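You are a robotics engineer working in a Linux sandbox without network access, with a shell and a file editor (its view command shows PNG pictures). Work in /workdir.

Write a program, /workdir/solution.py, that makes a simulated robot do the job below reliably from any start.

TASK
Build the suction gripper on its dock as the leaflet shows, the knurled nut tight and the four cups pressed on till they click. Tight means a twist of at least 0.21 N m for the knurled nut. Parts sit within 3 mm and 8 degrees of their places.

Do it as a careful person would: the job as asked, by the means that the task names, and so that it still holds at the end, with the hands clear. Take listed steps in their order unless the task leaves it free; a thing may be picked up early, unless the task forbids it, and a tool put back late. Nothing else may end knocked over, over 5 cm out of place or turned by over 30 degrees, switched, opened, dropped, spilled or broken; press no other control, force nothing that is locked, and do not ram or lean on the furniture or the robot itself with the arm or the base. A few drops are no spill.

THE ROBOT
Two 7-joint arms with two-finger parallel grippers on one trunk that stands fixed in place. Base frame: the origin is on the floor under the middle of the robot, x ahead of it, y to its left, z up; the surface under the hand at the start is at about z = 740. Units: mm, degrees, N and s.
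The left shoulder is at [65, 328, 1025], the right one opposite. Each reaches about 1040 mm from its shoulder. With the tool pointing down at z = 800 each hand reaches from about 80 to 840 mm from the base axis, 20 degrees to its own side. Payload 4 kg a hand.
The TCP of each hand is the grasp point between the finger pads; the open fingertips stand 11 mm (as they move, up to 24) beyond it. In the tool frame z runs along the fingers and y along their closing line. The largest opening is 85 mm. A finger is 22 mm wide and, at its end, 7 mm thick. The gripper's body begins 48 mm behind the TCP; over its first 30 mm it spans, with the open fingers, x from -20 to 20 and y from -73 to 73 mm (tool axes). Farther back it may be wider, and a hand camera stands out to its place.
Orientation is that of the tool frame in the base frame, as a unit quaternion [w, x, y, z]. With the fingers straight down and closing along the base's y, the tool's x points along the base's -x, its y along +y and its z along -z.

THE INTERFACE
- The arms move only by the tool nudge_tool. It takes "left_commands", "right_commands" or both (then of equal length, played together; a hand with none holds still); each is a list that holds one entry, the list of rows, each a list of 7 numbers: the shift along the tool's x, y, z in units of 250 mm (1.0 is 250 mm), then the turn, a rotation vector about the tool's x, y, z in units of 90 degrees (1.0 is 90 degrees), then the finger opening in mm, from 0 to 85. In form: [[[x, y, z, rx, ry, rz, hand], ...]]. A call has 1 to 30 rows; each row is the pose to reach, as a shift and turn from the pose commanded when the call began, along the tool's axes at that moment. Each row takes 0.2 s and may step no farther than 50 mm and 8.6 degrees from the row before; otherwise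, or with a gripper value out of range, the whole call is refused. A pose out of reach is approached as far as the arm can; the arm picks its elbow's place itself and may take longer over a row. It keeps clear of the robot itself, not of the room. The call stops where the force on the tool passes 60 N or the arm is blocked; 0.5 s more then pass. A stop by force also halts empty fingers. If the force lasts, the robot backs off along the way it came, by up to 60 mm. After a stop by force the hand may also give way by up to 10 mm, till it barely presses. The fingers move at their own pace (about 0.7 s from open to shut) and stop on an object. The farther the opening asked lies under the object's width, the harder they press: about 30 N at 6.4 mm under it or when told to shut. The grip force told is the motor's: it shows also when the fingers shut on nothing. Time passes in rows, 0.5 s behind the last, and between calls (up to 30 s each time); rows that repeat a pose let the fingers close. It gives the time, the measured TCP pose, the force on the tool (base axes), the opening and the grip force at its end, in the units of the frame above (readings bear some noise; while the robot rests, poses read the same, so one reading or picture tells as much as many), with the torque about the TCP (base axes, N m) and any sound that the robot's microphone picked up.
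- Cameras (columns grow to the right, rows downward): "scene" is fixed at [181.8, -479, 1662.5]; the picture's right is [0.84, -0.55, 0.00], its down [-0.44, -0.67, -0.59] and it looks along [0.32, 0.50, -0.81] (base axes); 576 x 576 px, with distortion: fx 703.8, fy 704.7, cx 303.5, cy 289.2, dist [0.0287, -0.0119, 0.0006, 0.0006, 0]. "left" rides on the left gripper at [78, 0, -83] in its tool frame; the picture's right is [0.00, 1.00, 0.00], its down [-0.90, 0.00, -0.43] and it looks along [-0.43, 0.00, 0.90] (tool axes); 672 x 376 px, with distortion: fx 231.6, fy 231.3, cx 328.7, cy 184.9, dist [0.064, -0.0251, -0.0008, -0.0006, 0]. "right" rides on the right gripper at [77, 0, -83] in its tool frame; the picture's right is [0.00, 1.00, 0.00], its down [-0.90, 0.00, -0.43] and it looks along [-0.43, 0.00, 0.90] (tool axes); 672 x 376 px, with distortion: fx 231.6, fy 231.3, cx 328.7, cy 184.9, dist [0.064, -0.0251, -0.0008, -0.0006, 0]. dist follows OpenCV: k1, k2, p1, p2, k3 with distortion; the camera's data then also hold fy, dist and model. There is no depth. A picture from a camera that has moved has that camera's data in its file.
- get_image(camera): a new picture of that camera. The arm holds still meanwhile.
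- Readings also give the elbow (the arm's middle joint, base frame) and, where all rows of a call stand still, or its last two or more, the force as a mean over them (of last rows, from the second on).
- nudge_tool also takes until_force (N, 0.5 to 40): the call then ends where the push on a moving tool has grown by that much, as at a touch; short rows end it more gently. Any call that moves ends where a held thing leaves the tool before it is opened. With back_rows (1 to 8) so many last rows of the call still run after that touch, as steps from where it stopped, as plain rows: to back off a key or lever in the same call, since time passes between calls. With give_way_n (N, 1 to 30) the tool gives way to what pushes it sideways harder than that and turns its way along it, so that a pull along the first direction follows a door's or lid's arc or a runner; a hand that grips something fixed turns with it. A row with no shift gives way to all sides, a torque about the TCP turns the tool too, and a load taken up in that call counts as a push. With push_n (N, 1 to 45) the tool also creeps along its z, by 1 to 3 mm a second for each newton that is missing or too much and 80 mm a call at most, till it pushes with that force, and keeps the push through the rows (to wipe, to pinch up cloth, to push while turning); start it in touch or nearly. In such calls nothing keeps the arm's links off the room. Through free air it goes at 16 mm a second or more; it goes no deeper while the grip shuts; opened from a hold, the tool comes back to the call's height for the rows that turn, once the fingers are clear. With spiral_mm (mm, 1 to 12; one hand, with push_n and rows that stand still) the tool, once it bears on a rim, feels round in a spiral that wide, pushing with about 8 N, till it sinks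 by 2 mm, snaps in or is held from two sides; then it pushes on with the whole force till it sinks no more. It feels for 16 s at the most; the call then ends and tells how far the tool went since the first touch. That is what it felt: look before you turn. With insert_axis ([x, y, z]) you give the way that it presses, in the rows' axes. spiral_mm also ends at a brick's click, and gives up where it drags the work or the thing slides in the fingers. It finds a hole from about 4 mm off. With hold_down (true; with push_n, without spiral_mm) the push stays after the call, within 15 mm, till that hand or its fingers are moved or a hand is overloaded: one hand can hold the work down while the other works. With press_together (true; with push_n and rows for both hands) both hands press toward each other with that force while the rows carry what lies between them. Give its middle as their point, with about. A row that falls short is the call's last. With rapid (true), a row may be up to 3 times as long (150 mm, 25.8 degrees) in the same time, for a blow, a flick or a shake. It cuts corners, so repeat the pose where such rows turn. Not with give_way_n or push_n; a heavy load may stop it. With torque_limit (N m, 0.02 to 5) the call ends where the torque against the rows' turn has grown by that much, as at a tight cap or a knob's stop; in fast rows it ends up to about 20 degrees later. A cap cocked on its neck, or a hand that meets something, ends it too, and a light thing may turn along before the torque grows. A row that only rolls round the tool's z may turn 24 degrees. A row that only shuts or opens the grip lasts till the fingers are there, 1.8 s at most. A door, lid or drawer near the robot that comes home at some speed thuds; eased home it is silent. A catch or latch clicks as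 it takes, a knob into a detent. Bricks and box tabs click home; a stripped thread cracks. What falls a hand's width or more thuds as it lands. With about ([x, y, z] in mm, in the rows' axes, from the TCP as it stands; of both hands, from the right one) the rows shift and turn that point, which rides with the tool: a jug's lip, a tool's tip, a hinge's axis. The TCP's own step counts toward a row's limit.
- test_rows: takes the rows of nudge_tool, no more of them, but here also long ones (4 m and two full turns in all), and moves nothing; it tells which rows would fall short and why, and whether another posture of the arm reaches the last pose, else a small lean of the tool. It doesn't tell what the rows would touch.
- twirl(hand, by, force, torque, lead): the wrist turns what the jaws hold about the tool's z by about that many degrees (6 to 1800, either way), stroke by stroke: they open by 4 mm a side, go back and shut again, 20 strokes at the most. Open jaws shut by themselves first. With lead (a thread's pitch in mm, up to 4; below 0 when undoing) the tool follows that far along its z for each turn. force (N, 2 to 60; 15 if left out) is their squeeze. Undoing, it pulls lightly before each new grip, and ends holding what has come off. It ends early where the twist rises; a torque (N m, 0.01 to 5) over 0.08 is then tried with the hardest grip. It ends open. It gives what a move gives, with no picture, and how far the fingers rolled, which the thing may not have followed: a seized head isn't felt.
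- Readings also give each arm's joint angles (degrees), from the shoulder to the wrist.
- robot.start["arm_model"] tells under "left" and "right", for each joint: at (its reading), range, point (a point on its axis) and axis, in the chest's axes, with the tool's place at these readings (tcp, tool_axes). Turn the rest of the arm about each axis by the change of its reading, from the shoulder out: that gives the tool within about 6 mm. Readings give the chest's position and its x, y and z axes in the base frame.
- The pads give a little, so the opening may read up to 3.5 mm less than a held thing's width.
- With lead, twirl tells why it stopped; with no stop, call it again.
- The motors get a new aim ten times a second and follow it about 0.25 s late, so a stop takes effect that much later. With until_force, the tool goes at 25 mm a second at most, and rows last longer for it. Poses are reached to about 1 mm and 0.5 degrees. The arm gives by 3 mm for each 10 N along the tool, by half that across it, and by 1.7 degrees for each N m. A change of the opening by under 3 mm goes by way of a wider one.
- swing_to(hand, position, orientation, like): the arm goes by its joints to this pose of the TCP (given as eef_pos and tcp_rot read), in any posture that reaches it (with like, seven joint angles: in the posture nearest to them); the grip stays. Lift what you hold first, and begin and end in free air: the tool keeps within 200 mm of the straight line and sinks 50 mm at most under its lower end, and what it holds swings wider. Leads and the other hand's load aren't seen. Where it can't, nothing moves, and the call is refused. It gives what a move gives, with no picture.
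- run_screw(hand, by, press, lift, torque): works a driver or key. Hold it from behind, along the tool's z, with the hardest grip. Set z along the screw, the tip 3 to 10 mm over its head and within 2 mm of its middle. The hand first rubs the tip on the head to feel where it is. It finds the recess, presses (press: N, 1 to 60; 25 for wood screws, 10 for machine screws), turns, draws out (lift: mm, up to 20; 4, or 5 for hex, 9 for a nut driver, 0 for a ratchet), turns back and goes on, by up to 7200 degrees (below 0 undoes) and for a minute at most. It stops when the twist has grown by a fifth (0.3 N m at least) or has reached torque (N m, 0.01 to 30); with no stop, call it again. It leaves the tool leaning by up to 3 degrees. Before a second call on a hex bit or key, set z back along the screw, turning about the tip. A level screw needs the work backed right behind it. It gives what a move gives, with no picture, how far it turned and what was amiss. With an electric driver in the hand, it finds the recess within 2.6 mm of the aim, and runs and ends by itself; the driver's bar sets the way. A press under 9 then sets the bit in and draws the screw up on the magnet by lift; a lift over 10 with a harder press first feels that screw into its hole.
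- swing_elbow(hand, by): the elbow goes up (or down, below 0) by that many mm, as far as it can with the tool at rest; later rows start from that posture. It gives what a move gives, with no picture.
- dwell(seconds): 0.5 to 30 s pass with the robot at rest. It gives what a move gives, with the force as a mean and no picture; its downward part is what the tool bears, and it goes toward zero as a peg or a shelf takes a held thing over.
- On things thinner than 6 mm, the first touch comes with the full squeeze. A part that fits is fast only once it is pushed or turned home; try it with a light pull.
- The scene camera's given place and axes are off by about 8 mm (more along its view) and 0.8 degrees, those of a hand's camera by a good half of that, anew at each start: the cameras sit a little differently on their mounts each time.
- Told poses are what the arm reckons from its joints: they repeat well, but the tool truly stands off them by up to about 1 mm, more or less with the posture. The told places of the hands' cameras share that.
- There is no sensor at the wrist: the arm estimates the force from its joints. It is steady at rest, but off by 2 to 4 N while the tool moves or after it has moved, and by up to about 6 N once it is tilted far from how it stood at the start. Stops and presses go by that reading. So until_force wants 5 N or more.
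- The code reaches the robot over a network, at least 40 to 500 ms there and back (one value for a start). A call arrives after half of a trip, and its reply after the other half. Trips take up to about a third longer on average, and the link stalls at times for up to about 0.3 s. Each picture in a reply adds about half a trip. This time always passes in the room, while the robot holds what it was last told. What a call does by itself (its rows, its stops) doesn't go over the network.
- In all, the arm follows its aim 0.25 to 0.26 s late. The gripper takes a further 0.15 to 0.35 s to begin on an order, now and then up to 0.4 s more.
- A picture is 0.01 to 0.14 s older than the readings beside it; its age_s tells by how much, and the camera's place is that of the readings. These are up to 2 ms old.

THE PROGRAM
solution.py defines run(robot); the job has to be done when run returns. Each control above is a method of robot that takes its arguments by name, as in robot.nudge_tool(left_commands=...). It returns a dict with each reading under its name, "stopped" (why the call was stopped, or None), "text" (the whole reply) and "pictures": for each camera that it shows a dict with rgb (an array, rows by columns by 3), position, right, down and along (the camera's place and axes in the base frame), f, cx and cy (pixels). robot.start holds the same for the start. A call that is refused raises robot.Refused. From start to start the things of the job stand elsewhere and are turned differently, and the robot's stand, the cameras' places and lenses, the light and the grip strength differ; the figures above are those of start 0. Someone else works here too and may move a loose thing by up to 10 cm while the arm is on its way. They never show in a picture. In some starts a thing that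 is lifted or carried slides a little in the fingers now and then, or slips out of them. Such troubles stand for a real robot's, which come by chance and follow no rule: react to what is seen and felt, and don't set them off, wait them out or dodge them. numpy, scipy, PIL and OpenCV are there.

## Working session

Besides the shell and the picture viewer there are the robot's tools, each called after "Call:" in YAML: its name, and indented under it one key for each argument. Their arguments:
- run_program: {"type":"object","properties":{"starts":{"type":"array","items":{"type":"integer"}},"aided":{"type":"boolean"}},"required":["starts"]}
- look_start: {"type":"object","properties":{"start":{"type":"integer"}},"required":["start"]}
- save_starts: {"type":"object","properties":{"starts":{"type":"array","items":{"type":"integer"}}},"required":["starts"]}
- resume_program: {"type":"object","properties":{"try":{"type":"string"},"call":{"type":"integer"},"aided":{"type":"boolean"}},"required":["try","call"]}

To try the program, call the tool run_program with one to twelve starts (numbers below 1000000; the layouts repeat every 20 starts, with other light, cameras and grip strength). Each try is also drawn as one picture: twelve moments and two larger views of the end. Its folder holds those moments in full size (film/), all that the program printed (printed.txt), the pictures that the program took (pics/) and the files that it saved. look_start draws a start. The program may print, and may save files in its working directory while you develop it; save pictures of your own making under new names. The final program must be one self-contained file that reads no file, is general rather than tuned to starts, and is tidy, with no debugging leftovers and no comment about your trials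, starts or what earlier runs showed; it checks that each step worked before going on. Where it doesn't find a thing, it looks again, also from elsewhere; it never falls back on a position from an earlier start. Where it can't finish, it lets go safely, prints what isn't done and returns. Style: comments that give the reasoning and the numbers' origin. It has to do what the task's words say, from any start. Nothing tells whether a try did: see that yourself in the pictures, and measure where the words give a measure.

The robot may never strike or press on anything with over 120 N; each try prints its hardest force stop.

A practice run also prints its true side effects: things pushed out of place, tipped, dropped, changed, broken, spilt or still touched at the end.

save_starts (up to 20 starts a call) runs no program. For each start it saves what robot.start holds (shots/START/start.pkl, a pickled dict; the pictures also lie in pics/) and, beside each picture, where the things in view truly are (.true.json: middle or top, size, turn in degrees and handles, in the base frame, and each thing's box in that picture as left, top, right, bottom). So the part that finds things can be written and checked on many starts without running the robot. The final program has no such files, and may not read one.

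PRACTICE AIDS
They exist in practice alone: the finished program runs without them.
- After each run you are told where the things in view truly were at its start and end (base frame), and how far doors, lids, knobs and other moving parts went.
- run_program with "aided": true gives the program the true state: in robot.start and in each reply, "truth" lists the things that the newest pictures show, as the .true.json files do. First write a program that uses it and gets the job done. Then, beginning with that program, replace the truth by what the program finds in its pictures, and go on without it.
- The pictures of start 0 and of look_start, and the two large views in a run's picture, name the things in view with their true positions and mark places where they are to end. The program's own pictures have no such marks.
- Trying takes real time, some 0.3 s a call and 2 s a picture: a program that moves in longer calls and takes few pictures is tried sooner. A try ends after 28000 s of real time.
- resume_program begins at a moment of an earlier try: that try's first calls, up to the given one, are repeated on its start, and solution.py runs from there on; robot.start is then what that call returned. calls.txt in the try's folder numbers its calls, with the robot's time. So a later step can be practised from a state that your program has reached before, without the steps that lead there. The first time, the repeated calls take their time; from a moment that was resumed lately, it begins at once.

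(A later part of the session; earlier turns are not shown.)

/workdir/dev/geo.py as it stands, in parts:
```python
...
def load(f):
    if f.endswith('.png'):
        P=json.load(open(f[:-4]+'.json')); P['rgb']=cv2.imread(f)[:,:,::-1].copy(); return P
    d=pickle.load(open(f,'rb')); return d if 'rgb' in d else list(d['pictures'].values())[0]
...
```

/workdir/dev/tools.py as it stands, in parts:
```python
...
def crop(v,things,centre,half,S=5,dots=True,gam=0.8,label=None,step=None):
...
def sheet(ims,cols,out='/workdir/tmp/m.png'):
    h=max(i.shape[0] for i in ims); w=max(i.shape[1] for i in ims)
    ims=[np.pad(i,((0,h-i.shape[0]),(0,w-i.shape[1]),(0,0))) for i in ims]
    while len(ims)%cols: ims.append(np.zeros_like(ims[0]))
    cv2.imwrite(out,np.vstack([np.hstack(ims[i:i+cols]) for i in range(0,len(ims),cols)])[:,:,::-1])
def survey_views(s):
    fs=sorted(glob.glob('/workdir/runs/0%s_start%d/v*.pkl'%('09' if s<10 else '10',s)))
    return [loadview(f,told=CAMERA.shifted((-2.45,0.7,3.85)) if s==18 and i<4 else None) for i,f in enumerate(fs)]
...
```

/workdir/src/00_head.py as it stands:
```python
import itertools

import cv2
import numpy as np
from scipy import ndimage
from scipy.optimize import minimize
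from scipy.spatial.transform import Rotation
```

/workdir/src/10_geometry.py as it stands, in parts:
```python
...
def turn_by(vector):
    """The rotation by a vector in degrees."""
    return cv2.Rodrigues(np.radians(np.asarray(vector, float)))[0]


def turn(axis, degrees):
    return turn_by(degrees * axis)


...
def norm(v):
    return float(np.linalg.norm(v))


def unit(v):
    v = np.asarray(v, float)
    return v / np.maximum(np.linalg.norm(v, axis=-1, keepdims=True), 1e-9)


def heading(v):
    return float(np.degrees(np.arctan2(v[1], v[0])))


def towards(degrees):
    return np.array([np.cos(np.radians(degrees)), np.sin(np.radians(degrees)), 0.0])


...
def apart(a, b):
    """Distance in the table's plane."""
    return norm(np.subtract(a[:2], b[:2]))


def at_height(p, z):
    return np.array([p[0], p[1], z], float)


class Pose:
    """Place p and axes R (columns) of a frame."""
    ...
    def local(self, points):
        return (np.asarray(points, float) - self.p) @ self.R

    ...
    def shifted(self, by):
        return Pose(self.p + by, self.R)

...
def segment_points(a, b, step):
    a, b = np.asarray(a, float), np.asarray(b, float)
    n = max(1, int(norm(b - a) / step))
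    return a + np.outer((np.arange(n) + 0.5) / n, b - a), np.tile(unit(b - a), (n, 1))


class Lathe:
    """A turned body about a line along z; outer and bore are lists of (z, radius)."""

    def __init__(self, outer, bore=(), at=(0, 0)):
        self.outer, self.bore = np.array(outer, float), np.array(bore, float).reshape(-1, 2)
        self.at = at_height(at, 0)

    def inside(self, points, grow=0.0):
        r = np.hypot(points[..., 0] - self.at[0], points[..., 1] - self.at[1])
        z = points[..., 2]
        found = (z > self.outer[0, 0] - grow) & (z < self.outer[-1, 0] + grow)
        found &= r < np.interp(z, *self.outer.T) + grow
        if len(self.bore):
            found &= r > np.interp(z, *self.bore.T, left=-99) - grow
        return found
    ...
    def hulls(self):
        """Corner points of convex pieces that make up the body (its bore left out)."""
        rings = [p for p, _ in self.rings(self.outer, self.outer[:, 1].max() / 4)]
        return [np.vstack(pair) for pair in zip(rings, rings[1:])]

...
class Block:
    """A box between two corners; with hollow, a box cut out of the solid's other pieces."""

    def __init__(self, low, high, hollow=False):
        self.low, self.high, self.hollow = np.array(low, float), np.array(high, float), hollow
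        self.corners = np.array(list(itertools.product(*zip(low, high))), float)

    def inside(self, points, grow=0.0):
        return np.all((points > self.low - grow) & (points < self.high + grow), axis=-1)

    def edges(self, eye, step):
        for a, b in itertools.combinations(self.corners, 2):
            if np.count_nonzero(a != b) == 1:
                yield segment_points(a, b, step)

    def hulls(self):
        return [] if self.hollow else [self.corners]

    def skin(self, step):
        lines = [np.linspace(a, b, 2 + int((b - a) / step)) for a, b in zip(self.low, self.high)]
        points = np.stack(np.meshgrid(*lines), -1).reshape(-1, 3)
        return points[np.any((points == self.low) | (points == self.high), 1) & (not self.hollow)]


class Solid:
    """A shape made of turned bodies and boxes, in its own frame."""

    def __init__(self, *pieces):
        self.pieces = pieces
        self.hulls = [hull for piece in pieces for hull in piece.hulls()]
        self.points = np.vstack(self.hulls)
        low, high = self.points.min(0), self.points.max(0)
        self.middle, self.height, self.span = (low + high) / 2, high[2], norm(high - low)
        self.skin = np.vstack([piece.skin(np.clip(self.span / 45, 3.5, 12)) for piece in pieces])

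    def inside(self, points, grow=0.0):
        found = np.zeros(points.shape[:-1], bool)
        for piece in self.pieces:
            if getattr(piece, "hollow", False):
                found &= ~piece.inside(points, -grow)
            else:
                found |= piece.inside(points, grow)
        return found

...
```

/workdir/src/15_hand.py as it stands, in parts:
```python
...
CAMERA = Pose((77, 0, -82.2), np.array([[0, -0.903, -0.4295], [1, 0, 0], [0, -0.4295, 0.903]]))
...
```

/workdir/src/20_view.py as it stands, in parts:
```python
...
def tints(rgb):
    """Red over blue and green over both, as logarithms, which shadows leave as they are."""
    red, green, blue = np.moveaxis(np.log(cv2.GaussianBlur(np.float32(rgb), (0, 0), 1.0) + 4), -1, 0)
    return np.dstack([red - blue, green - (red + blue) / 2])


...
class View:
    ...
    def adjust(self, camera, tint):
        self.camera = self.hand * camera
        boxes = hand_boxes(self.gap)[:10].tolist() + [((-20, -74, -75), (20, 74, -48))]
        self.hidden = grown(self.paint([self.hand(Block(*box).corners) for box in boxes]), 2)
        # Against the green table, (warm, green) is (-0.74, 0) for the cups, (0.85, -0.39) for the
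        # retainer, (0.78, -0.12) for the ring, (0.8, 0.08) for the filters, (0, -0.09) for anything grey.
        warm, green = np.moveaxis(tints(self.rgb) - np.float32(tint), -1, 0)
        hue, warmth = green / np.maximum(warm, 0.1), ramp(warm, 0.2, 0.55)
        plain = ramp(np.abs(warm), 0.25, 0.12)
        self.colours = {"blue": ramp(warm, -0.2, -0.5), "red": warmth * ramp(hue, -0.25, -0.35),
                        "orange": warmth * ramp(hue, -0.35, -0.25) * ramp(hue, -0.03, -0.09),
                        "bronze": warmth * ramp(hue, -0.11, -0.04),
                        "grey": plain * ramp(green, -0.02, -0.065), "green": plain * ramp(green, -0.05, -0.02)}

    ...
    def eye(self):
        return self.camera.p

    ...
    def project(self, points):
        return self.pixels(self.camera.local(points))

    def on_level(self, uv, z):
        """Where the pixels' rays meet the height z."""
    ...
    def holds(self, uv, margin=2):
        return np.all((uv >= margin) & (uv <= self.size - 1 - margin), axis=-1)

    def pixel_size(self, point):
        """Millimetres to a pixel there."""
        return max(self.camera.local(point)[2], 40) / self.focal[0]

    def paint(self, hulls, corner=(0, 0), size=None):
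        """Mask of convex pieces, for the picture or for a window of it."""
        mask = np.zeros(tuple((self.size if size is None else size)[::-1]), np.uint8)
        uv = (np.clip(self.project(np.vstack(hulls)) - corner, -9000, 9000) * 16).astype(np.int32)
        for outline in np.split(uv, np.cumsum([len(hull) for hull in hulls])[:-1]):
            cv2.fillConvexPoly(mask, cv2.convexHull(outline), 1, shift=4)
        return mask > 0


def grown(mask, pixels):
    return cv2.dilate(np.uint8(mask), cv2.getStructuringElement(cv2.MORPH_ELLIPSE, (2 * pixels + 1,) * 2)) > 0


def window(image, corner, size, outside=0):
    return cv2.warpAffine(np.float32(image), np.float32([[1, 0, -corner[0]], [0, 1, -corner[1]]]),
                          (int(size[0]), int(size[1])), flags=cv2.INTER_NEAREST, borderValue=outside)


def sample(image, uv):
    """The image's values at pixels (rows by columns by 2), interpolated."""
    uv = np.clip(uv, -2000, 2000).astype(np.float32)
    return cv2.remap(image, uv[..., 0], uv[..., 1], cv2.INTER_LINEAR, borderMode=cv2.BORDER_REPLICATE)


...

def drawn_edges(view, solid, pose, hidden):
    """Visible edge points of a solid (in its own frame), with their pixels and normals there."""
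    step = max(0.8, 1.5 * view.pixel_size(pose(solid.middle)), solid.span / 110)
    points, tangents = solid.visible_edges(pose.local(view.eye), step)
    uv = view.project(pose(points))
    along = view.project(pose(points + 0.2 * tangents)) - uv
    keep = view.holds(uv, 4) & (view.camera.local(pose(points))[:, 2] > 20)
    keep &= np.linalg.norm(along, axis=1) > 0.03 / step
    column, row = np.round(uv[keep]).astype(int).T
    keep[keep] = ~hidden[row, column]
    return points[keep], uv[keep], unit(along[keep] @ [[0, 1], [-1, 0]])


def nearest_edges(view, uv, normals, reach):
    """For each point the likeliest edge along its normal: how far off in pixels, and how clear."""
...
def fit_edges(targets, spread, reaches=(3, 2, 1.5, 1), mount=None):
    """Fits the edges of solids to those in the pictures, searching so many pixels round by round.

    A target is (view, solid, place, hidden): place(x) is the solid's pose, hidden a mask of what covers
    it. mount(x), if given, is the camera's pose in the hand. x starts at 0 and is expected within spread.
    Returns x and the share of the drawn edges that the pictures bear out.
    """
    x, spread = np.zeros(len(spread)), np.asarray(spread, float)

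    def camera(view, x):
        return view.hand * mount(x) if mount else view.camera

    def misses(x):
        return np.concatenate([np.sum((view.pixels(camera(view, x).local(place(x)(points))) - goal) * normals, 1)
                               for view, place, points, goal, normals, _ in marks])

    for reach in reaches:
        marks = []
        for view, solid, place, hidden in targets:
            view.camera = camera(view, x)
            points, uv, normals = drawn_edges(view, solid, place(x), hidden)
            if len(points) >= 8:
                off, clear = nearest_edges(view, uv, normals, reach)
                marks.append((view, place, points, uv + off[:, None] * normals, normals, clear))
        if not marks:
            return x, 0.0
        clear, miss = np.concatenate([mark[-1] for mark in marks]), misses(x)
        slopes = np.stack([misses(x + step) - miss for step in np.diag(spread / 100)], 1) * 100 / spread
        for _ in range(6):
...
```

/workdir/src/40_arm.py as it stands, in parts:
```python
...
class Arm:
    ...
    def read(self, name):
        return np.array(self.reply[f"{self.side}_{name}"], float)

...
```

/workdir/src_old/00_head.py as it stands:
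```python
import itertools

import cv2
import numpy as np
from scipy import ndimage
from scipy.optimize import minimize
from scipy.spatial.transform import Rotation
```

View /workdir/tmp/m.png

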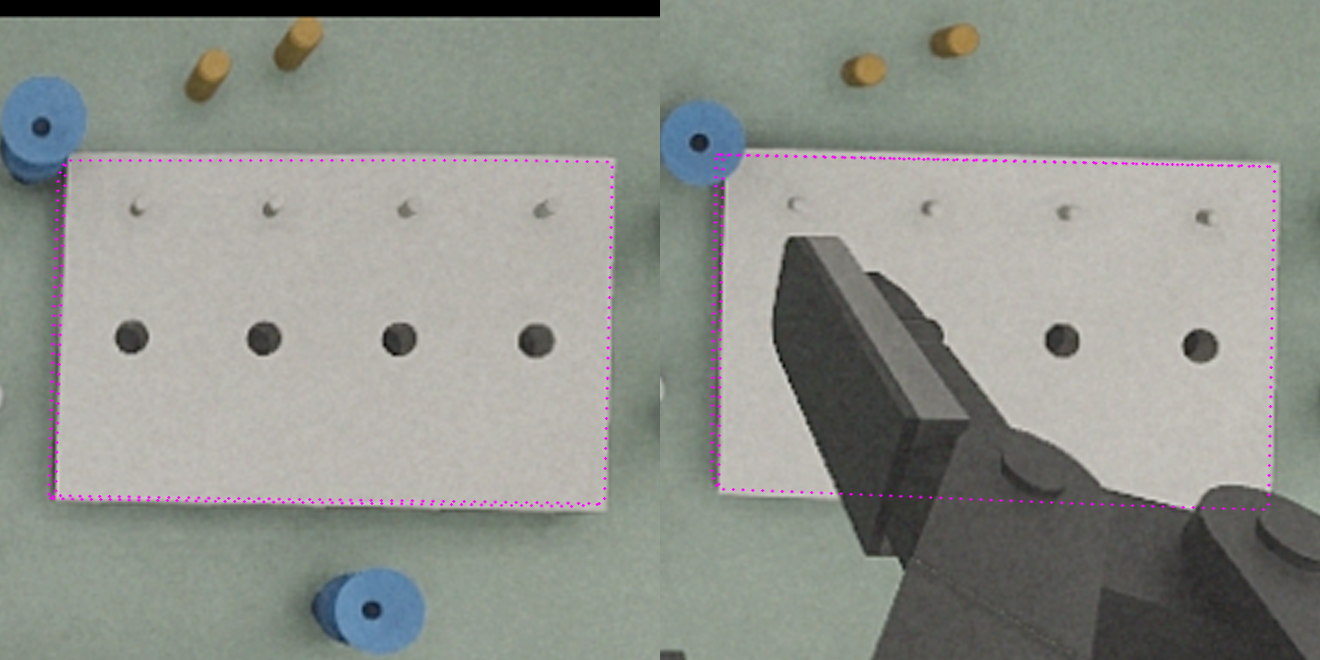

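```bash
cd /workdir && cat > /tmp/c.py <<'E'
exec(open('/workdir/dev/tools.py').read())
C=CAMERA*Pose((4.55,6.12,4.45),turn_by((0.09,-0.24,-0.25)))
vs=survey_views(0)[:4]
for v in vs: v.adjust(C,(0.02,.09))
B=Pose((518,-102,740),turn(Z,-91))
def line(v,P,a,b,d,reach=5):
    p,t=segment_points(a,b,4); p=P(p); t=t@P.R.T; uv=v.project(p); ok=v.holds(uv,8); ok[ok]=~v.hidden[uv[ok,1].astype(int),uv[ok,0].astype(int)]
    if ok.sum()<5: return None
    p,t,uv=p[ok],t[ok],uv[ok]; n=unit((v.project(p+.2*t)-uv)@[[0,1],[-1,0]])
    off,cl=nearest_edges(v,uv,n,reach); k=np.sum((v.project(p+P.R@d)-uv)*n,1); return np.percentile(off/k,[20,50,80])
for v in vs[2:]:
    print([line(v,B,(s*135,-70,14),(s*135,70,14),s*X) for s in(-1,1)],[line(v,B,(-120,s*85,14),(120,s*85,14),s*Y) for s in(-1,1)])
xs=np.arange(-150,150,.5); ys=np.arange(110,-110,-.5)
ims=[]
for v in vs[2:]:
    G=B(np.stack([*np.meshgrid(xs,ys),np.full((len(ys),len(xs)),14.)],-1)); im=sample(v.rgb,v.project(G)).copy()
    for k in range(-140,141,20): cv2.line(im,((k+150)*2,0),((k+150)*2,10),(255,0,0))
    for k in range(-100,101,20): cv2.line(im,(0,(110-k)*2),(10,(110-k)*2),(255,0,0))
    ims.append(im); print(B.local(v.eye))
LF=Solid(Block((0,-212,0),(2,212,303))); P=Pose((745.5,113,740),turn(Z,-9.06)@turn(Y,34))
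for v in vs[1:3]: ims.append(crop(v,[(LF,P)],(760,100,760),200,1.5,step=6))
sheet(ims,2)
E
python3 /tmp/c.py | cut -c1-250; grep -h -o '"name": "\(gripper leaflet\|parts board\)"[^}]*' -r shots runs/*/pics start0 2>/dev/null | sort | uniq | head -8
```

```text
[array([-0.79, -0.31, -0.06]), array([1.63, 2.08, 2.27])] [array([2.44, 2.7 , 2.95]), array([2.44, 2.96, 3.52])]
[array([-0.65, -0.22,  0.15]), array([0.87, 1.14, 1.41])] [array([2.44, 2.99, 3.61]), array([2.84, 3.03, 3.42])]
[-228.92   92.5   374.33]
[-224.27 -127.65  375.54]
```

View /workdir/tmp/m.png

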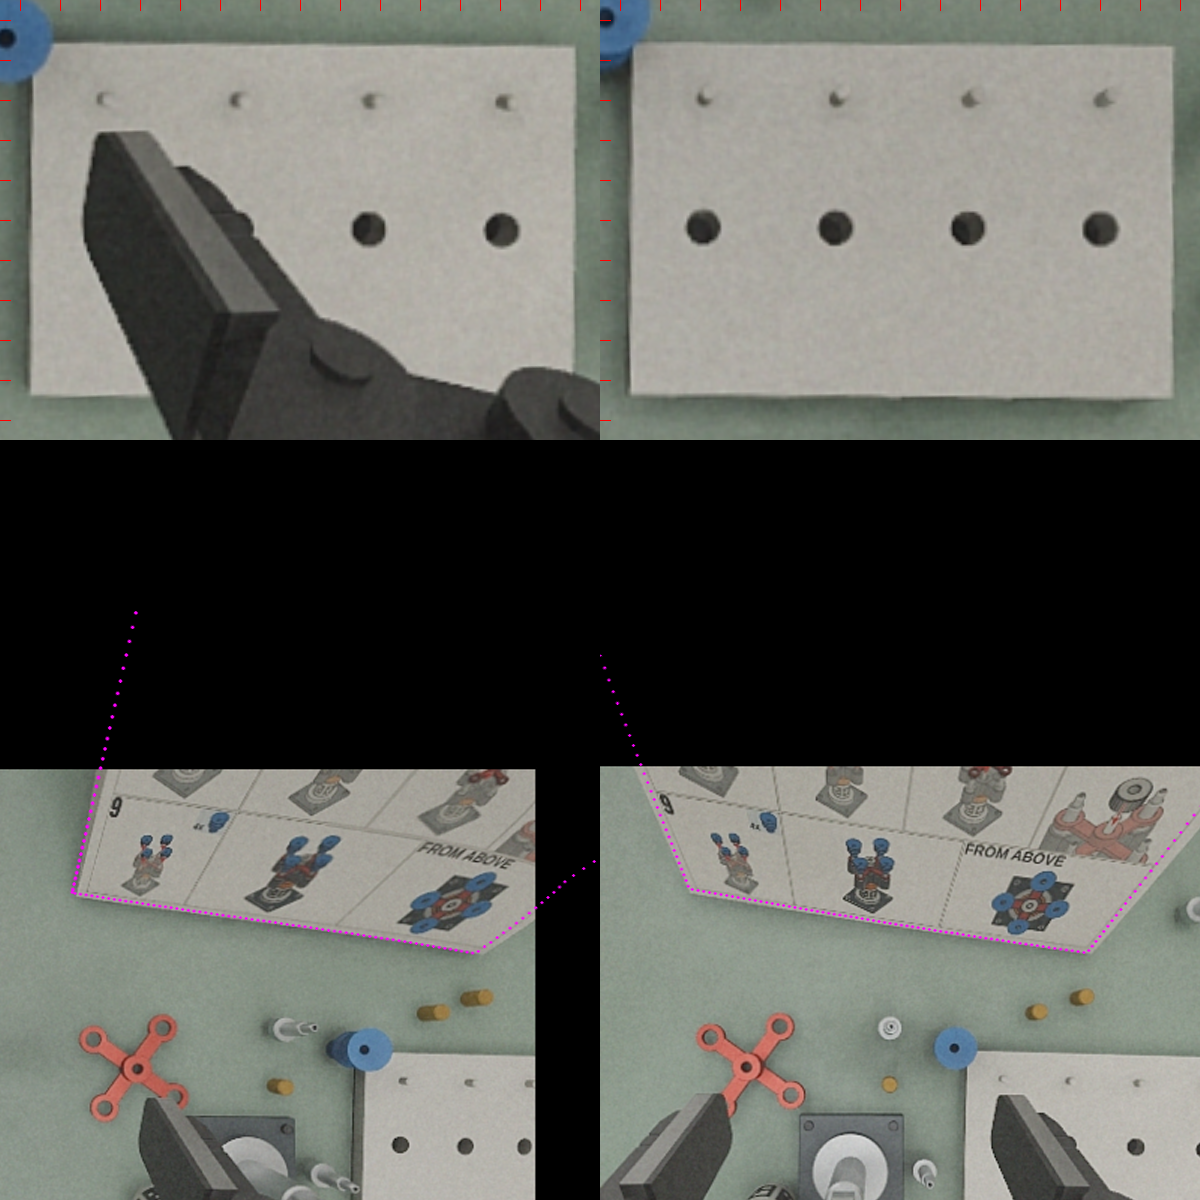

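```bash
cd /workdir && python3 - <<'E'
s=open('src/10_geometry.py').read()
s=s.replace('''    """A turned body about a line along z; outer and bore are lists of (z, radius)."""

    def __init__(self, outer, bore=(), at=(0, 0)):
        self.outer, self.bore = np.array(outer, float), np.array(bore, float).reshape(-1, 2)
        self.at = at_height(at, 0)
''','''    """A turned body about a line along z; outer and bore are lists of (z, radius)."""

    def __init__(self, outer, bore=(), at=(0, 0), hollow=False):
        self.outer, self.bore = np.array(outer, float), np.array(bore, float).reshape(-1, 2)
        self.at, self.hollow = at_height(at, 0), hollow
''')
s=s.replace('''    """A box between two corners; with hollow, a box cut out of the solid's other pieces."""''','''    """A box between two corners."""''')
s=s.replace("return [] if self.hollow else [self.corners]","return [self.corners]")
s=s.replace(" & (not self.hollow)]","]")
s=s.replace('''    """A shape made of turned bodies and boxes, in its own frame."""''','''    """A shape made of turned bodies and boxes, in its own frame. Hollow pieces are cut out of it."""''')
s=s.replace('''        self.hulls = [hull for piece in pieces for hull in piece.hulls()]
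''','''        filled = [piece for piece in pieces if not piece.hollow]
        self.hulls = [hull for piece in filled for hull in piece.hulls()]
''')
s=s.replace("3.5, 12)) for piece in pieces])","3.5, 12)) for piece in filled])")
s=s.replace('getattr(piece, "hollow", False)','piece.hollow')
open('src/10_geometry.py','w').write(s)

s=open('src/20_view.py').read()
s=s.replace('''        self.hidden = grown(self.paint([self.hand(Block(*box).corners) for box in boxes]), 2)
''','''        self.hidden = grown(self.paint([self.hand(Block(*box).corners) for box in boxes]), 2)
        self.painted = {}
''')
a=s.index('    def paint(self'); b=s.index('def grown')
s=s[:a]+'''    def paint(self, hulls, corner=(0, 0), size=None):
        """Convex pieces, each as the height of its top over the table, in the picture or a window of it."""
        image = np.zeros(tuple((self.size if size is None else size)[::-1]), np.uint8)
        uv = (np.clip(self.project(np.vstack(hulls)) - corner, -9000, 9000) * 16).astype(np.int32)
        outlines = np.split(uv, np.cumsum([len(hull) for hull in hulls])[:-1])
        tops = np.clip([hull[:, 2].max() - TABLE for hull in hulls], 1, 254)
        for i in np.argsort(tops):
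            cv2.fillConvexPoly(image, cv2.convexHull(outlines[i]), int(tops[i]), shift=4)
        return image

    def cover(self, things):
        """For each pixel the height over the table up to which the things or the hand hide what is there."""
        cover = np.uint8(self.hidden) * 255
        for thing in things:
            if thing not in self.painted:
                self.painted[thing] = cv2.dilate(self.paint(thing.hulls), np.ones((3, 3), np.uint8))
            cover = np.maximum(cover, self.painted[thing])
        return cover


'''+s[b:]
s=s.replace("def drawn_edges(view, solid, pose, hidden):","def drawn_edges(view, solid, pose, cover):")
s=s.replace("    keep[keep] = ~hidden[row, column]","    keep[keep] = cover[row, column] < np.clip(pose(points[keep])[:, 2] - TABLE + 2, 1, 255)")
s=s.replace('''A target is (view, solid, place, hidden): place(x) is the solid's pose, hidden a mask of what covers
    it. mount(x)''','''A target is (view, solid, place, cover): place(x) is the solid's pose, cover what may hide it.
    mount(x)''')
s=s.replace("for view, solid, place, hidden in targets","for view, solid, place, cover in targets").replace("place(x), hidden)","place(x), cover)")
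open('src/20_view.py','w').write(s)
E
cat > src/25_parts.py <<'E'
# ---------------------------------------------------------------- the things, measured in close pictures

TABLE = 740.0
PORTS = [52.0 * towards(a) for a in (0, 90, 180, 270)]


def cross_arms(half_width, inner, outer, height):
    return [Block((inner, -half_width, 0), (outer, half_width, height)),
            Block((-outer, -half_width, 0), (-inner, half_width, height)),
            Block((-half_width, inner, 0), (half_width, outer, height)),
            Block((-half_width, -outer, 0), (half_width, -inner, height))]


SHAPES = {
    "dock": Solid(Block((-55, -55, 0), (55, 55, 10)), Lathe([(10, 38), (22, 38)]),
                  Lathe([(22, 16), (86, 16), (88, 14)]), Block((-9.2, -9.2, 88), (9.2, 9.2, 100)),
                  Lathe([(100, 4.7), (162, 4.7)])),
    "board": Solid(Block((-135.5, -88, 0), (135.5, 88, 14)),
                   *[Lathe([(14, 2.5), (22, 2.5)], at=(x, 60.5)) for x in (-99, -33, 33, 99)],
                   *[Lathe([(2, 8.6), (14, 8.6)], at=(x, -4), hollow=True) for x in (-99, -33, 33, 99)]),
    "leaflet": Solid(Block((0, -215, 0), (2, 215, 305))),
    "sleeve": Solid(Lathe([(0, 25), (46, 25)], [(0, 16.6), (46, 16.6)])),
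    "ring": Solid(Lathe([(0, 27), (18.7, 27)], [(0, 16.7), (17.5, 16.7), (18.7, 18)])),
    "manifold": Solid(Lathe([(0, 21), (32, 21)]), *cross_arms(10.5, 15, 41, 31.4),
                      *[Lathe([(0, 15.2), (32, 15.2)], [(5, 8.7), (30, 8.7), (32, 10.6)], at) for at in PORTS],
                      Block((-9.7, -9.7, -1), (9.7, 9.7, 32), hollow=True)),
    "filter": Solid(Lathe([(0, 8), (18, 8)])),
    "stem": Solid(Lathe([(0, 7.9), (8, 7.9), (8, 11.6), (16, 11.6), (16, 7), (38, 7), (38, 4.5), (48, 4.5),
                         (50, 3)], [(0, 2.3), (50, 2.3)])),
    "retainer": Solid(Lathe([(0, 14.1), (17.5, 14.1)], [(0, 5.7), (17.5, 5.7)]), *cross_arms(7.9, 10, 42, 5),
                      *[Lathe([(0, 14.5), (5, 14.5)], [(0, 8.3), (5, 8.3)], at) for at in PORTS]),
    "nut": Solid(Lathe([(0, 15.5), (14.6, 15.5)], [(0, 5.3), (14.6, 5.3)])),
    "cup": Solid(Lathe([(0, 10.6), (14, 10.6), (17, 18), (21, 12.5), (24.8, 18.2), (29, 12.5), (35.5, 20.5)],
                       [(0, 4.2), (30.5, 4.2), (35.5, 20)])),
}

# Colour, how many there are, and the tilts at which one can rest: those of its outline's straight sides.
Look = namedtuple("Look", "colour count tilts")
LOOKS = {
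    "board": Look("grey", 1, (0,)), "dock": Look("grey", 1, (0,)), "leaflet": Look("grey", 1, (34,)),
    "sleeve": Look("grey", 1, (0, 90)), "ring": Look("orange", 1, (0, 90)), "manifold": Look("grey", 1, (0,)),
    "filter": Look("bronze", 4, (0, 90)), "stem": Look("grey", 4, (0, 102.5)), "retainer": Look("red", 1, (0,)),
    "nut": Look("grey", 1, (0, 90)), "cup": Look("blue", 4, (0, 66.5, 82.3, 180)),
}
ROUND = ("sleeve", "ring", "filter", "stem", "nut", "cup")
EITHER_WAY_UP = ("sleeve", "ring", "filter", "nut")


class Thing:
    """A thing at a pose. Its own frame has the origin in the middle of its foot and z up when it stands."""

    def __init__(self, kind, pose):
        self.kind, self.pose, self.solid, self.colour = kind, pose, SHAPES[kind], LOOKS[kind].colour
        self.middle = pose(self.solid.middle)
        self.hulls = [pose(hull) for hull in self.solid.hulls]
        self.points = np.vstack(self.hulls)
        self.foot, self.top = self.points[:, 2].min(), self.points[:, 2].max()
        self.stands = pose.tilt < 20
        self.lies = 20 <= pose.tilt < 160

    @cached_property
    def skin(self):
        return self.pose(self.solid.skin)

    @property
    def yaw(self):
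        return heading(self.pose.R[:, 1]) - 90


def resting(solid, middle, R, level):
    """The pose with these axes in which the solid rests on the level with its middle over the point."""
    return Pose(at_height(middle[:2] - (R @ solid.middle)[:2], level - (solid.points @ R[2]).min()), R)


def tipped(yaw, tilt):
    return turn(Z, yaw) @ turn(Y, tilt)
E
cat > src/30_finding.py <<'E'
# ---------------------------------------------------------------- finding things

Match = namedtuple("Match", "thing outline edges")


def postures(kind):
    """The (yaw, tilt) that are tried for a kind of thing."""
    for tilt in LOOKS[kind].tilts:
        if kind in ROUND:
            yaws = [0] if tilt % 180 == 0 else range(0, 180 if kind in EITHER_WAY_UP else 360, 15)
        else:
            yaws = {"board": range(0, 360, 6), "leaflet": range(-45, 46, 3)}.get(kind, range(0, 90, 9))
        yield from ((yaw, tilt) for yaw in yaws)


def stencil(view, thing):
    """A window round the thing's outline: its corner, the pixels inside, and those of a band outside."""
    uv = np.clip(view.project(thing.points), -150, view.size + 150)
    corner = np.floor(uv.min(0)).astype(int) - 6
    inside = view.paint(thing.hulls, corner, np.ceil(uv.max(0)).astype(int) + 7 - corner) > 0
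    return corner, inside, grown(inside, 5) & ~grown(inside, 2)


def best_views(views, thing, most=3):
    """The nearest views that have the thing's middle in sight."""
    def sees(view):
        uv = view.project(thing.middle if thing.kind != "leaflet" else thing.pose.p)
        return view.holds(uv, 3) and view.camera.local(thing.middle)[2] > 30 and \
            not view.hidden[int(uv[1]), int(uv[0])]
    return sorted(filter(sees, views), key=lambda view: norm(view.eye - thing.middle))[:most]


class Room:
    """What is known of the table and of the things on it."""

    CELL, CORNER, CELLS = 5.0, np.array([100.0, -1000.0]), (220, 400)

    def __init__(self):
        self.things = []
        self.inland = None

    def one(self, kind):
        return next((thing for thing in self.things if thing.kind == kind), None)

    def others(self, *things):
        return [thing for thing in self.things if thing not in things]

    def replace(self, old, new):
        self.things = self.others(old) + ([new] if new else [])
        return new

    def map_table(self, views):
        """The table is the hull of the largest green patch; each cell holds its distance from the edge."""
        cells = np.moveaxis(np.indices(self.CELLS), 0, -1) * self.CELL + self.CORNER
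        points = np.dstack([cells, np.full(self.CELLS, TABLE)])
        green, seen = np.zeros((2, *self.CELLS))
        for view in views:
            uv = view.project(points)
            sees = view.holds(uv) & (sample(np.float32(view.hidden), uv) == 0)
            green, seen = green + sees * sample(view.colours["green"], uv), seen + sees
        labels, _ = ndimage.label(ndimage.binary_opening(green > 0.6 * np.maximum(seen, 1), iterations=2))
        table = np.zeros(self.CELLS, np.uint8)
        largest = np.uint8(labels == 1 + np.argmax(np.bincount(labels.ravel())[1:]))
        cv2.fillConvexPoly(table, cv2.convexHull(cv2.findNonZero(largest)), 1)
        self.inland = ndimage.distance_transform_edt(table) * self.CELL

    def from_edge(self, points):
        cells = (np.asarray(points)[..., :2] - self.CORNER) / self.CELL
        row, column = np.moveaxis(np.clip(np.round(cells), 0, np.subtract(self.CELLS, 1)).astype(int), -1, 0)
        return self.inland[row, column]

    def level(self, point):
        """The height of what a part with its middle over the point stands on."""
        for kind, height in (("board", 14), ("dock", 22), ("dock", 10)):
            base = self.one(kind)
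            if base and base.solid.inside(at_height(base.pose.local(point), height - 0.5)):
                return TABLE + height
        return TABLE + (14 if self.one("board") and self.one("board").solid.pieces[0].inside(
            at_height(self.one("board").pose.local(point), 1)) else 0)

    def evidence(self, view, colour, others):
        """How much each pixel has the colour, and whether it tells: known things of that colour do not."""
        tells = ~grown(view.cover([thing for thing in others if thing.colour == colour]) > 0, 1)
        if colour == "grey":
            if "ashore" not in view.painted:
                uv = np.moveaxis(np.indices(view.size[::-1] // 4)[::-1], 0, -1) * 4 + 1.5
                view.painted["ashore"] = cv2.resize(np.uint8(self.from_edge(view.on_level(uv, TABLE)) > 9),
                                                    tuple(view.size.tolist())) > 0
            tells &= view.painted["ashore"]
        return view.colours[colour], tells

    def outline(self, views, thing, others):
        """How well the thing's colour fills its outline and ends there: 1 at best, None if it is hidden."""
        scores, weights = [], []
        for view in views:
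            corner, inside, band = stencil(view, thing)
            colour, tells = self.evidence(view, thing.colour, others)
            tells = tells & (view.cover(others) <= max(thing.middle[2] - TABLE, 15))
            colour, tells = window(colour, corner, inside.shape[::-1]), window(tells, corner, inside.shape[::-1]) > 0
            if (inside & tells).sum() > (0.02 if thing.kind == "leaflet" else 0.35) * inside.sum():
                scores.append(colour[inside & tells].mean() - colour[band & tells].sum() / band.sum())
                weights.append((inside & tells).mean() / norm(view.eye - thing.middle) ** 2)
        return float(np.average(scores, weights=weights)) if scores else None

    def refine(self, views, thing, others, reaches=(4, 2.5, 1.5, 1)):
        """Fits a thing that rests on something to the pictures."""
        views, solid = best_views(views, thing), thing.solid
        turns = thing.lies or thing.kind not in ROUND
        rocks = thing.lies and thing.kind == "stem"

        def place(x):
            R = tipped(thing.yaw + x[2], thing.pose.tilt + x[3])
            return resting(solid, thing.middle[:2] + x[:2], R, thing.foot)

        x, edges = fit_edges([(view, solid, place, view.cover(others)) for view in views],
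                             [5, 5, 8 if turns else 1e-3, 4 if rocks else 1e-3], reaches)
        thing = Thing(thing.kind, place(x))
        return Match(thing, self.outline(views, thing, others), edges)

    def slide(self, view, gain, band_gain, kind, R, uv, level, reach):
        """Slides a thing's outline from the pixel uv to where it takes in most of its colour."""
        solid = SHAPES[kind]
        height = resting(solid, np.zeros(2), R, level)(solid.middle)[2]
        anchor = (R @ solid.middle) * (kind == "leaflet")
        for _ in range(1 if np.max(reach) < 25 else 2):
            at = view.on_level(uv, level if kind == "leaflet" else height) + anchor
            corner, inside, band = stencil(view, Thing(kind, resting(solid, at, R, level)))
            size = np.array(inside.shape[::-1]) + 2 * reach
            gains = sum(cv2.matchTemplate(window(image, corner - reach, size), np.float32(mask), cv2.TM_CCORR)
                        for image, mask in ((gain, inside), (band_gain, band)))
            _, best, _, shift = cv2.minMaxLoc(gains)
            uv, reach = uv + shift - reach, np.array([12, 12])
        at = view.on_level(uv, level if kind == "leaflet" else height) + anchor
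        return best, Thing(kind, resting(solid, at, R, level))

    def explain(self, views, view, patch, kinds, others):
        """The thing that best accounts for a patch of colour in one of the views, or None."""
        colour, tells = self.evidence(view, LOOKS[kinds[0]].colour, others)
        tells = tells & (view.cover(others) <= 25)
        gain, band_gain = (np.where(patch, 2, 1) * colour - 1) * tells, -colour * tells
        pixels = np.argwhere(patch)[:, ::-1]
        uv, reach = (pixels.min(0) + pixels.max(0)) / 2, np.ptp(pixels, axis=0) // 2 + 3
        tried = []
        for kind in kinds:
            for yaw, tilt in postures(kind):
                for level in sorted({TABLE} | {self.level(p) for p in view.on_level(pixels[::40], TABLE + 20)
                                               if kind in ROUND}):
                    score, thing = self.slide(view, gain, band_gain, kind, tipped(yaw, tilt), uv, level, reach)
                    if kind not in ROUND or any(self.level(thing.middle + off) == level
                                                for off in (0 * X, 4 * X, -4 * X, 4 * Y, -4 * Y)):
                        tried.append((score, (kind, tilt, level), thing))
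        tried.sort(key=lambda entry: -entry[0])
        matches, counts = [], Counter()
        for score, posture, thing in tried:
            counts[posture] += 1
            if score > max(0.5 * tried[0][0], 0) and counts[posture] <= 2 and len(matches) < 8:
                matches.append(self.refine(views, thing, others))
        self.last = matches
        return max(filter(believable, matches), key=lambda match: match.outline + match.edges, default=None)

    def patches(self, view, colour, least_area):
        """The patches of a colour that no known thing accounts for, with their angle off the plumb line."""
        amount, tells = self.evidence(view, colour, self.things)
        count, labels, stats, middles = cv2.connectedComponentsWithStats(np.uint8((amount > 0.5) & tells))
        for i in range(1, count):
            point = view.on_level(middles[i], TABLE + 15)
            slant = np.degrees(np.arctan2(apart(point, view.eye), view.eye[2] - point[2]))
            if stats[i, 4] * view.pixel_size(point) ** 2 > least_area and slant < 58 and self.from_edge(point) > 0:
                patch = labels == i
                cut = (grown(patch, 3) & view.hidden).any() or not view.holds(np.argwhere(patch)[:, ::-1], 1).all()
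                yield slant + 30 * cut, view, patch

    def discover(self, views, kinds, least_area):
        """Adds the things of these kinds (all of one colour) that the views show and that are not known yet."""
        colour, found = LOOKS[kinds[0]].colour, []
        patches = [patch for view in views for patch in self.patches(view, colour, least_area)]
        for _, view, patch in sorted(patches, key=lambda entry: entry[0]):
            while True:
                patch = patch & self.evidence(view, colour, self.things)[1]
                solid = cv2.erode(np.uint8(patch), np.ones((3, 3), np.uint8)) > 0
                if not solid.any() or patch.sum() * view.pixel_size(
                        view.on_level(np.argwhere(solid)[0, ::-1], TABLE + 15)) ** 2 < least_area:
                    break
                match = self.explain(views, view, patch, kinds, self.things)
                if not match:
                    break
                found.append(match)
                self.things.append(match.thing)
                if len(kinds) == 1 and LOOKS[kinds[0]].count == 1:
                    return found
        return found


def believable(match):
    return match.outline is not None and match.outline > 0.4 and match.edges > 0.15


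# ---------------------------------------------------------------- where the hand's camera truly sits


class Pads:
    """The edges of the open finger pads that their camera sees against a brighter ground."""

    middle, span = np.zeros(3), 100.0

    def __init__(self, gap):
        lines = []
        for y in (gap / 2, -gap / 2):
            out = np.sign(y) * Y
            lines += [segment_points((-5, y, 11), (5, y, 11), 0.5), segment_points((-11, y, -25), (-11, y, 4), 1),
                      segment_points((11, y, -26.1) + 2.5 * out, (11, y, -26.1) + 6 * out, 0.4),
                      segment_points((9.5, y, 10.1) + 0.7 * out, (9.5, y, 10.1) + 5 * out, 0.4)]
        self.edges = tuple(map(np.vstack, zip(*lines)))
        self.inner = self.edges[0][np.abs(self.edges[0][:, 1]) == gap / 2]

    def visible_edges(self, eye, step):
        return self.edges


def pad_picture(views):
    """The brightest of the views' pixels: only the hand stays dark in it."""
    view = copy.copy(views[0])
    view.smooth = np.max([other.smooth for other in views], 0)
    return view


def pad_target(view):
    return view, Pads(view.gap), lambda x: view.hand, np.zeros_like(view.hidden, np.uint8)


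def camera_from_pads(views, camera):
    """The camera's place in the hand, from where the pads stand in its pictures."""
    view = pad_picture(views)
    inner = Pads(view.gap).inner
    # The told place is off by about 5 mm; the search goes to over three times that.
    steps = np.arange(-17, 17.1, 1.0)
    shifts = np.stack(np.meshgrid(steps, steps, steps), -1).reshape(-1, 1, 3)
    inner, bright = inner[::4], np.log(view.smooth.mean(2) + 4)
    inward = -np.sign(inner[:, 1:2]) * Y
    rises = np.concatenate([
        np.clip(sample(bright, view.pixels(camera.local(inner + inward - some)))
                - sample(bright, view.pixels(camera.local(inner - inward - some))), -0.5, 0.5).sum(1)
        for some in np.array_split(shifts, 4)])
    camera = camera.shifted(shifts[np.argmax(rises), 0])
    x, support = fit_edges([pad_target(view)], [3, 3, 3], (4, 3, 2, 1.5, 1), lambda x: camera.shifted(x))
    return camera.shifted(x), support
E
sed -i 's/^import itertools/import copy\nimport itertools\nfrom collections import Counter, namedtuple\nfrom functools import cached_property/' src/00_head.py
cat > dev/p1.py <<'E'
exec(open('/workdir/dev/tools.py').read())
def table_tint(views):
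    t=[]
    for v in views:
        uv=np.stack(np.meshgrid(np.arange(0,672,4),np.arange(0,376,4)),-1); g=v.on_level(uv,740)
        ok=(g[...,0]>400)&(g[...,0]<750)&(abs(g[...,1])<400)&~v.hidden[::4,::4]; t.append(tints(v.rgb)[::4,::4][ok])
    t=np.vstack(t); t=t[t[:,1]>np.percentile(t[:,1],30)]; return np.median(t,0)
cal={}
for s in range(20):
    vs=survey_views(s)
    for side,w in(('left',vs[:4]),('right',vs[4:])):
        t0=time.time(); C,sup=camera_from_pads(w,CAMERA); cal[s,side]=(C.p,C.R,table_tint(w)); print(s,side,C.p-CAMERA.p,round(sup,2),cal[s,side][2],round(time.time()-t0,2))
pickle.dump(cal,open('/workdir/tmp/cal.pkl','wb'))
E
python3 dev/p1.py
```

```text
0 left [-7.54  3.89  1.36] 0.82 [0.01 0.1 ] 0.4
0 right [ 1.83  2.19 -4.86] 0.77 [-0.05  0.05] 0.31
1 left [-5.46  3.78 11.29] 0.57 [0.08 0.09] 0.25
1 right [ 2.67 -2.79 -6.  ] 0.91 [0.06 0.1 ] 0.25
2 left [-3.13  2.81 -3.3 ] 0.89 [0.   0.12] 0.26
2 right [ 1.49  1.48 -6.28] 0.87 [-0.01  0.11] 0.29
3 left [ 2.42  3.26 -1.53] 0.91 [0.03 0.1 ] 0.31
3 right [ 4.51 -4.76 -2.11] 0.89 [0.03 0.08] 0.31
4 left [-0.84  4.29  0.57] 0.73 [-0.02  0.12] 0.4
4 right [-0.85  2.26 -8.24] 0.81 [-0.02  0.11] 0.28
5 left [ 5.29 -1.01 -2.9 ] 0.94 [0.02 0.1 ] 0.32
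5 right [-1.13 -1.18 -3.85] 0.81 [0.04 0.08] 0.29
6 left [ 0.2   1.22 -4.01] 0.97 [-0.06  0.09] 0.61
6 right [-0.56  2.46 -3.61] 0.87 [-0.02  0.08] 0.49
7 left [ 0.25 -1.6   4.88] 0.67 [0.04 0.11] 0.27
7 right [-0.54 -0.19 -3.27] 0.97 [-0.01  0.12] 0.26
8 left [-1.48 -1.57 -1.61] 0.96 [-0.09  0.08] 0.26
8 right [ 1.79 -1.25  5.43] 0.88 [-0.1   0.08] 0.26
9 left [-5.53 -0.87  3.63] 0.88 [-0.02  0.1 ] 0.29
9 right [-0.9  -3.26 -2.78] 0.66 [-0.05  0.1 ] 0.28
10 left [ 4.43 -2.56 -1.15] 0.91 [-0.11  0.12] 0.36
10 right [ 0.22 -1.95 -3.39] 0.76 [0.03 0.1 ] 0.5
11 left [-3.35  1.25 11.87] 0.67 [-0.03  0.11] 0.27
11 right [ 2.76 -1.93 -7.98] 0.97 [0.06 0.1 ] 0.27
12 left [ 0.83 -2.1   7.41] 0.8 [-0.06  0.1 ] 0.57
12 right [ 0.82 -3.98 -7.55] 0.88 [0.02 0.07] 0.57
13 left [-4.5   6.22  3.42] 0.59 [0.05 0.08] 0.49
13 right [ 0.14  4.31 -3.14] 0.9 [-0.01  0.08] 0.33
14 left [ 6.28  4.62 -2.16] 0.84 [-0.02  0.12] 0.27
14 right [ 1.34  1.3  -0.49] 0.74 [-0.06  0.12] 0.27
15 left [-3.3   0.74  0.3 ] 0.9 [0.08 0.1 ] 0.43
15 right [-3.06  0.77 -0.92] 0.73 [-0.    0.12] 0.33
16 left [ 4.92 -3.98 -4.8 ] 0.9 [-0.04  0.1 ] 0.66
16 right [-3.61 -4.66 -1.93] 0.95 [0.03 0.09] 0.41
17 left [-3.36 -5.16  4.8 ] 0.72 [-0.08  0.1 ] 0.34
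17 right [ 3.83  0.4  -9.92] 0.92 [-0.03  0.1 ] 0.3
18 left [  2.41   0.18 -11.08] 0.9 [-0.11  0.09] 0.31
18 right [  3.13  -1.13 -11.19] 0.94 [-0.05  0.1 ] 0.27
19 left [-2.37 -1.98  9.36] 0.66 [0.11 0.08] 0.31
19 right [-0.96  1.11  2.5 ] 0.96 [-0.07  0.08] 0.28
```

```bash
cd /workdir && cat > dev/p2.py <<'E'
exec(open('/workdir/dev/tools.py').read())
cal=pickle.load(open('/workdir/tmp/cal.pkl','rb')); out={}
for s in map(int,sys.argv[1:]):
    vs=survey_views(s); t0=time.time()
    for v in vs: c=cal[s,v.side]; v.adjust(Pose(c[0],c[1]),c[2])
    R=Room(); R.map_table(vs); o=[]
    for k,a in(('board',15000),('dock',4000)):
        f=R.discover(vs,[k],a); o+=[(k,f[0].thing.pose.p[:2],round(f[0].thing.yaw,1),round(f[0].outline,2),round(f[0].edges,2),[round(m.edges,2) for m in R.last]) if f else None]
    print(s,*o,round(time.time()-t0,1),flush=True)
    pickle.dump([(t.kind,t.pose.p,t.pose.R) for t in R.things],open('/workdir/tmp/fixed%d.pkl'%s,'wb'))
E
(python3 dev/p2.py 0 1 2 3 4 5 6 7 8 9 > /tmp/a.txt 2>&1 &  python3 dev/p2.py 10 11 12 13 14 15 16 17 18 19 > /tmp/b.txt 2>&1; wait); cat /tmp/a.txt /tmp/b.txt | sed 's/array//g; s/np.float64//g'
```

```text
0 ('board', ([ 518.81, -103.11]), -91.9, 0.97, 0.57, [0.47, 0.57]) ('dock', ([485.5 , 149.21]), 89.6, 0.81, 0.71, [0.71, 0.71]) 3.4
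1 ('board', ([ 618.64, -302.39]), -90.1, 0.96, 0.7, [0.48, 0.7]) ('dock', ([584.76, -49.06]), -0.1, 0.83, 0.53, [0.53, 0.52]) 3.6
2 ('board', ([ 530.14, -300.17]), -88.8, 0.92, 0.61, [0.51, 0.61]) ('dock', ([488.34, -50.91]), -0.3, 0.9, 0.58, [0.58, 0.56]) 3.8
3 ('board', ([ 522.26, -151.66]), -89.8, 0.95, 0.71, [0.54, 0.71]) ('dock', ([486.59, 103.  ]), -0.1, 0.85, 0.63, [0.63, 0.63]) 3.3
4 ('board', ([ 572.2 , -257.05]), -90.0, 0.94, 0.6, [0.46, 0.6]) ('dock', ([536.71,   4.87]), -0.1, 0.77, 0.29, [0.29, 0.29]) 3.7
5 ('board', ([ 572.97, -202.85]), -89.9, 0.93, 0.64, [0.52, 0.64]) ('dock', ([537.89,  49.53]), 0.0, 0.84, 0.58, [0.58, 0.58]) 4.6
6 ('board', ([ 572.9 , -104.81]), -90.3, 0.95, 0.63, [0.46, 0.63]) ('dock', ([539.24, 150.33]), 90.0, 0.82, 0.73, [0.72, 0.73]) 2.6
7 ('board', ([ 570.74, -203.42]), -89.9, 0.91, 0.67, [0.51, 0.67]) ('dock', ([536.61,  50.71]), 0.8, 0.83, 0.46, [0.46, 0.46]) 2.4
8 ('board', ([ 522.97, -204.41]), -89.7, 0.94, 0.6, [0.48, 0.6]) ('dock', ([486.28,  51.84]), 0.3, 0.85, 0.63, [0.63, 0.61]) 2.9
9 ('board', ([ 568.91, -151.62]), -89.5, 0.93, 0.53, [0.41, 0.53]) ('dock', ([535.17, 103.11]), -0.3, 0.84, 0.48, [0.48, 0.49]) 2.5
10 ('board', ([ 671.86, -153.32]), -89.6, 0.93, 0.47, [0.36, 0.47]) ('dock', ([636.09,  99.88]), -269.2, 0.86, 0.55, [0.54, 0.55]) 3.2
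11 ('board', ([ 522.69, -306.77]), -90.0, 0.98, 0.73, [0.59, 0.73]) ('dock', ([487.8 , -51.96]), 89.9, 0.83, 0.49, [0.49, 0.49]) 4.7
12 ('board', ([ 620.7 , -106.09]), -90.1, 0.94, 0.58, [0.4, 0.58]) ('dock', ([584.57, 148.14]), -0.8, 0.79, 0.54, [0.54, 0.54]) 3.7
13 ('board', ([ 622.53, -302.66]), -90.2, 0.89, 0.65, [0.46, 0.65]) ('dock', ([587.39, -48.56]), 0.0, 0.84, 0.59, [0.42, 0.59]) 2.7
14 ('board', ([ 521.72, -202.73]), -89.6, 0.97, 0.53, [0.43, 0.53]) ('dock', ([485.37,  53.61]), 1.2, 0.89, 0.5, [0.49, 0.5]) 3.2
15 ('board', ([ 673.72, -106.07]), -90.5, 0.97, 0.59, [0.44, 0.59]) ('dock', ([639.23, 150.62]), 89.7, 0.9, 0.49, [0.49, 0.49]) 2.7
16 ('board', ([ 524.05, -154.53]), -89.7, 0.93, 0.57, [0.47, 0.57]) ('dock', ([629.27, 465.91]), 12.5, 0.54, 0.16, [0.16, 0.16]) 2.7
17 ('board', ([ 520.58, -256.41]), -90.2, 0.94, 0.64, [0.47, 0.64]) ('dock', ([485.72,  -1.94]), -0.2, 0.86, 0.65, [0.65, 0.65]) 3.3
18 ('board', ([ 573.59, -202.19]), -90.2, 0.95, 0.56, [0.41, 0.56]) ('dock', ([539.21,  51.41]), 0.3, 0.9, 0.53, [0.53, 0.53]) 2.8
19 ('board', ([ 503.9 , -213.47]), -85.0, 0.96, 0.55, [0.44, 0.55]) ('dock', ([486.38,  48.5 ]), 0.5, 0.78, 0.55, [0.53, 0.55]) 2.6
```

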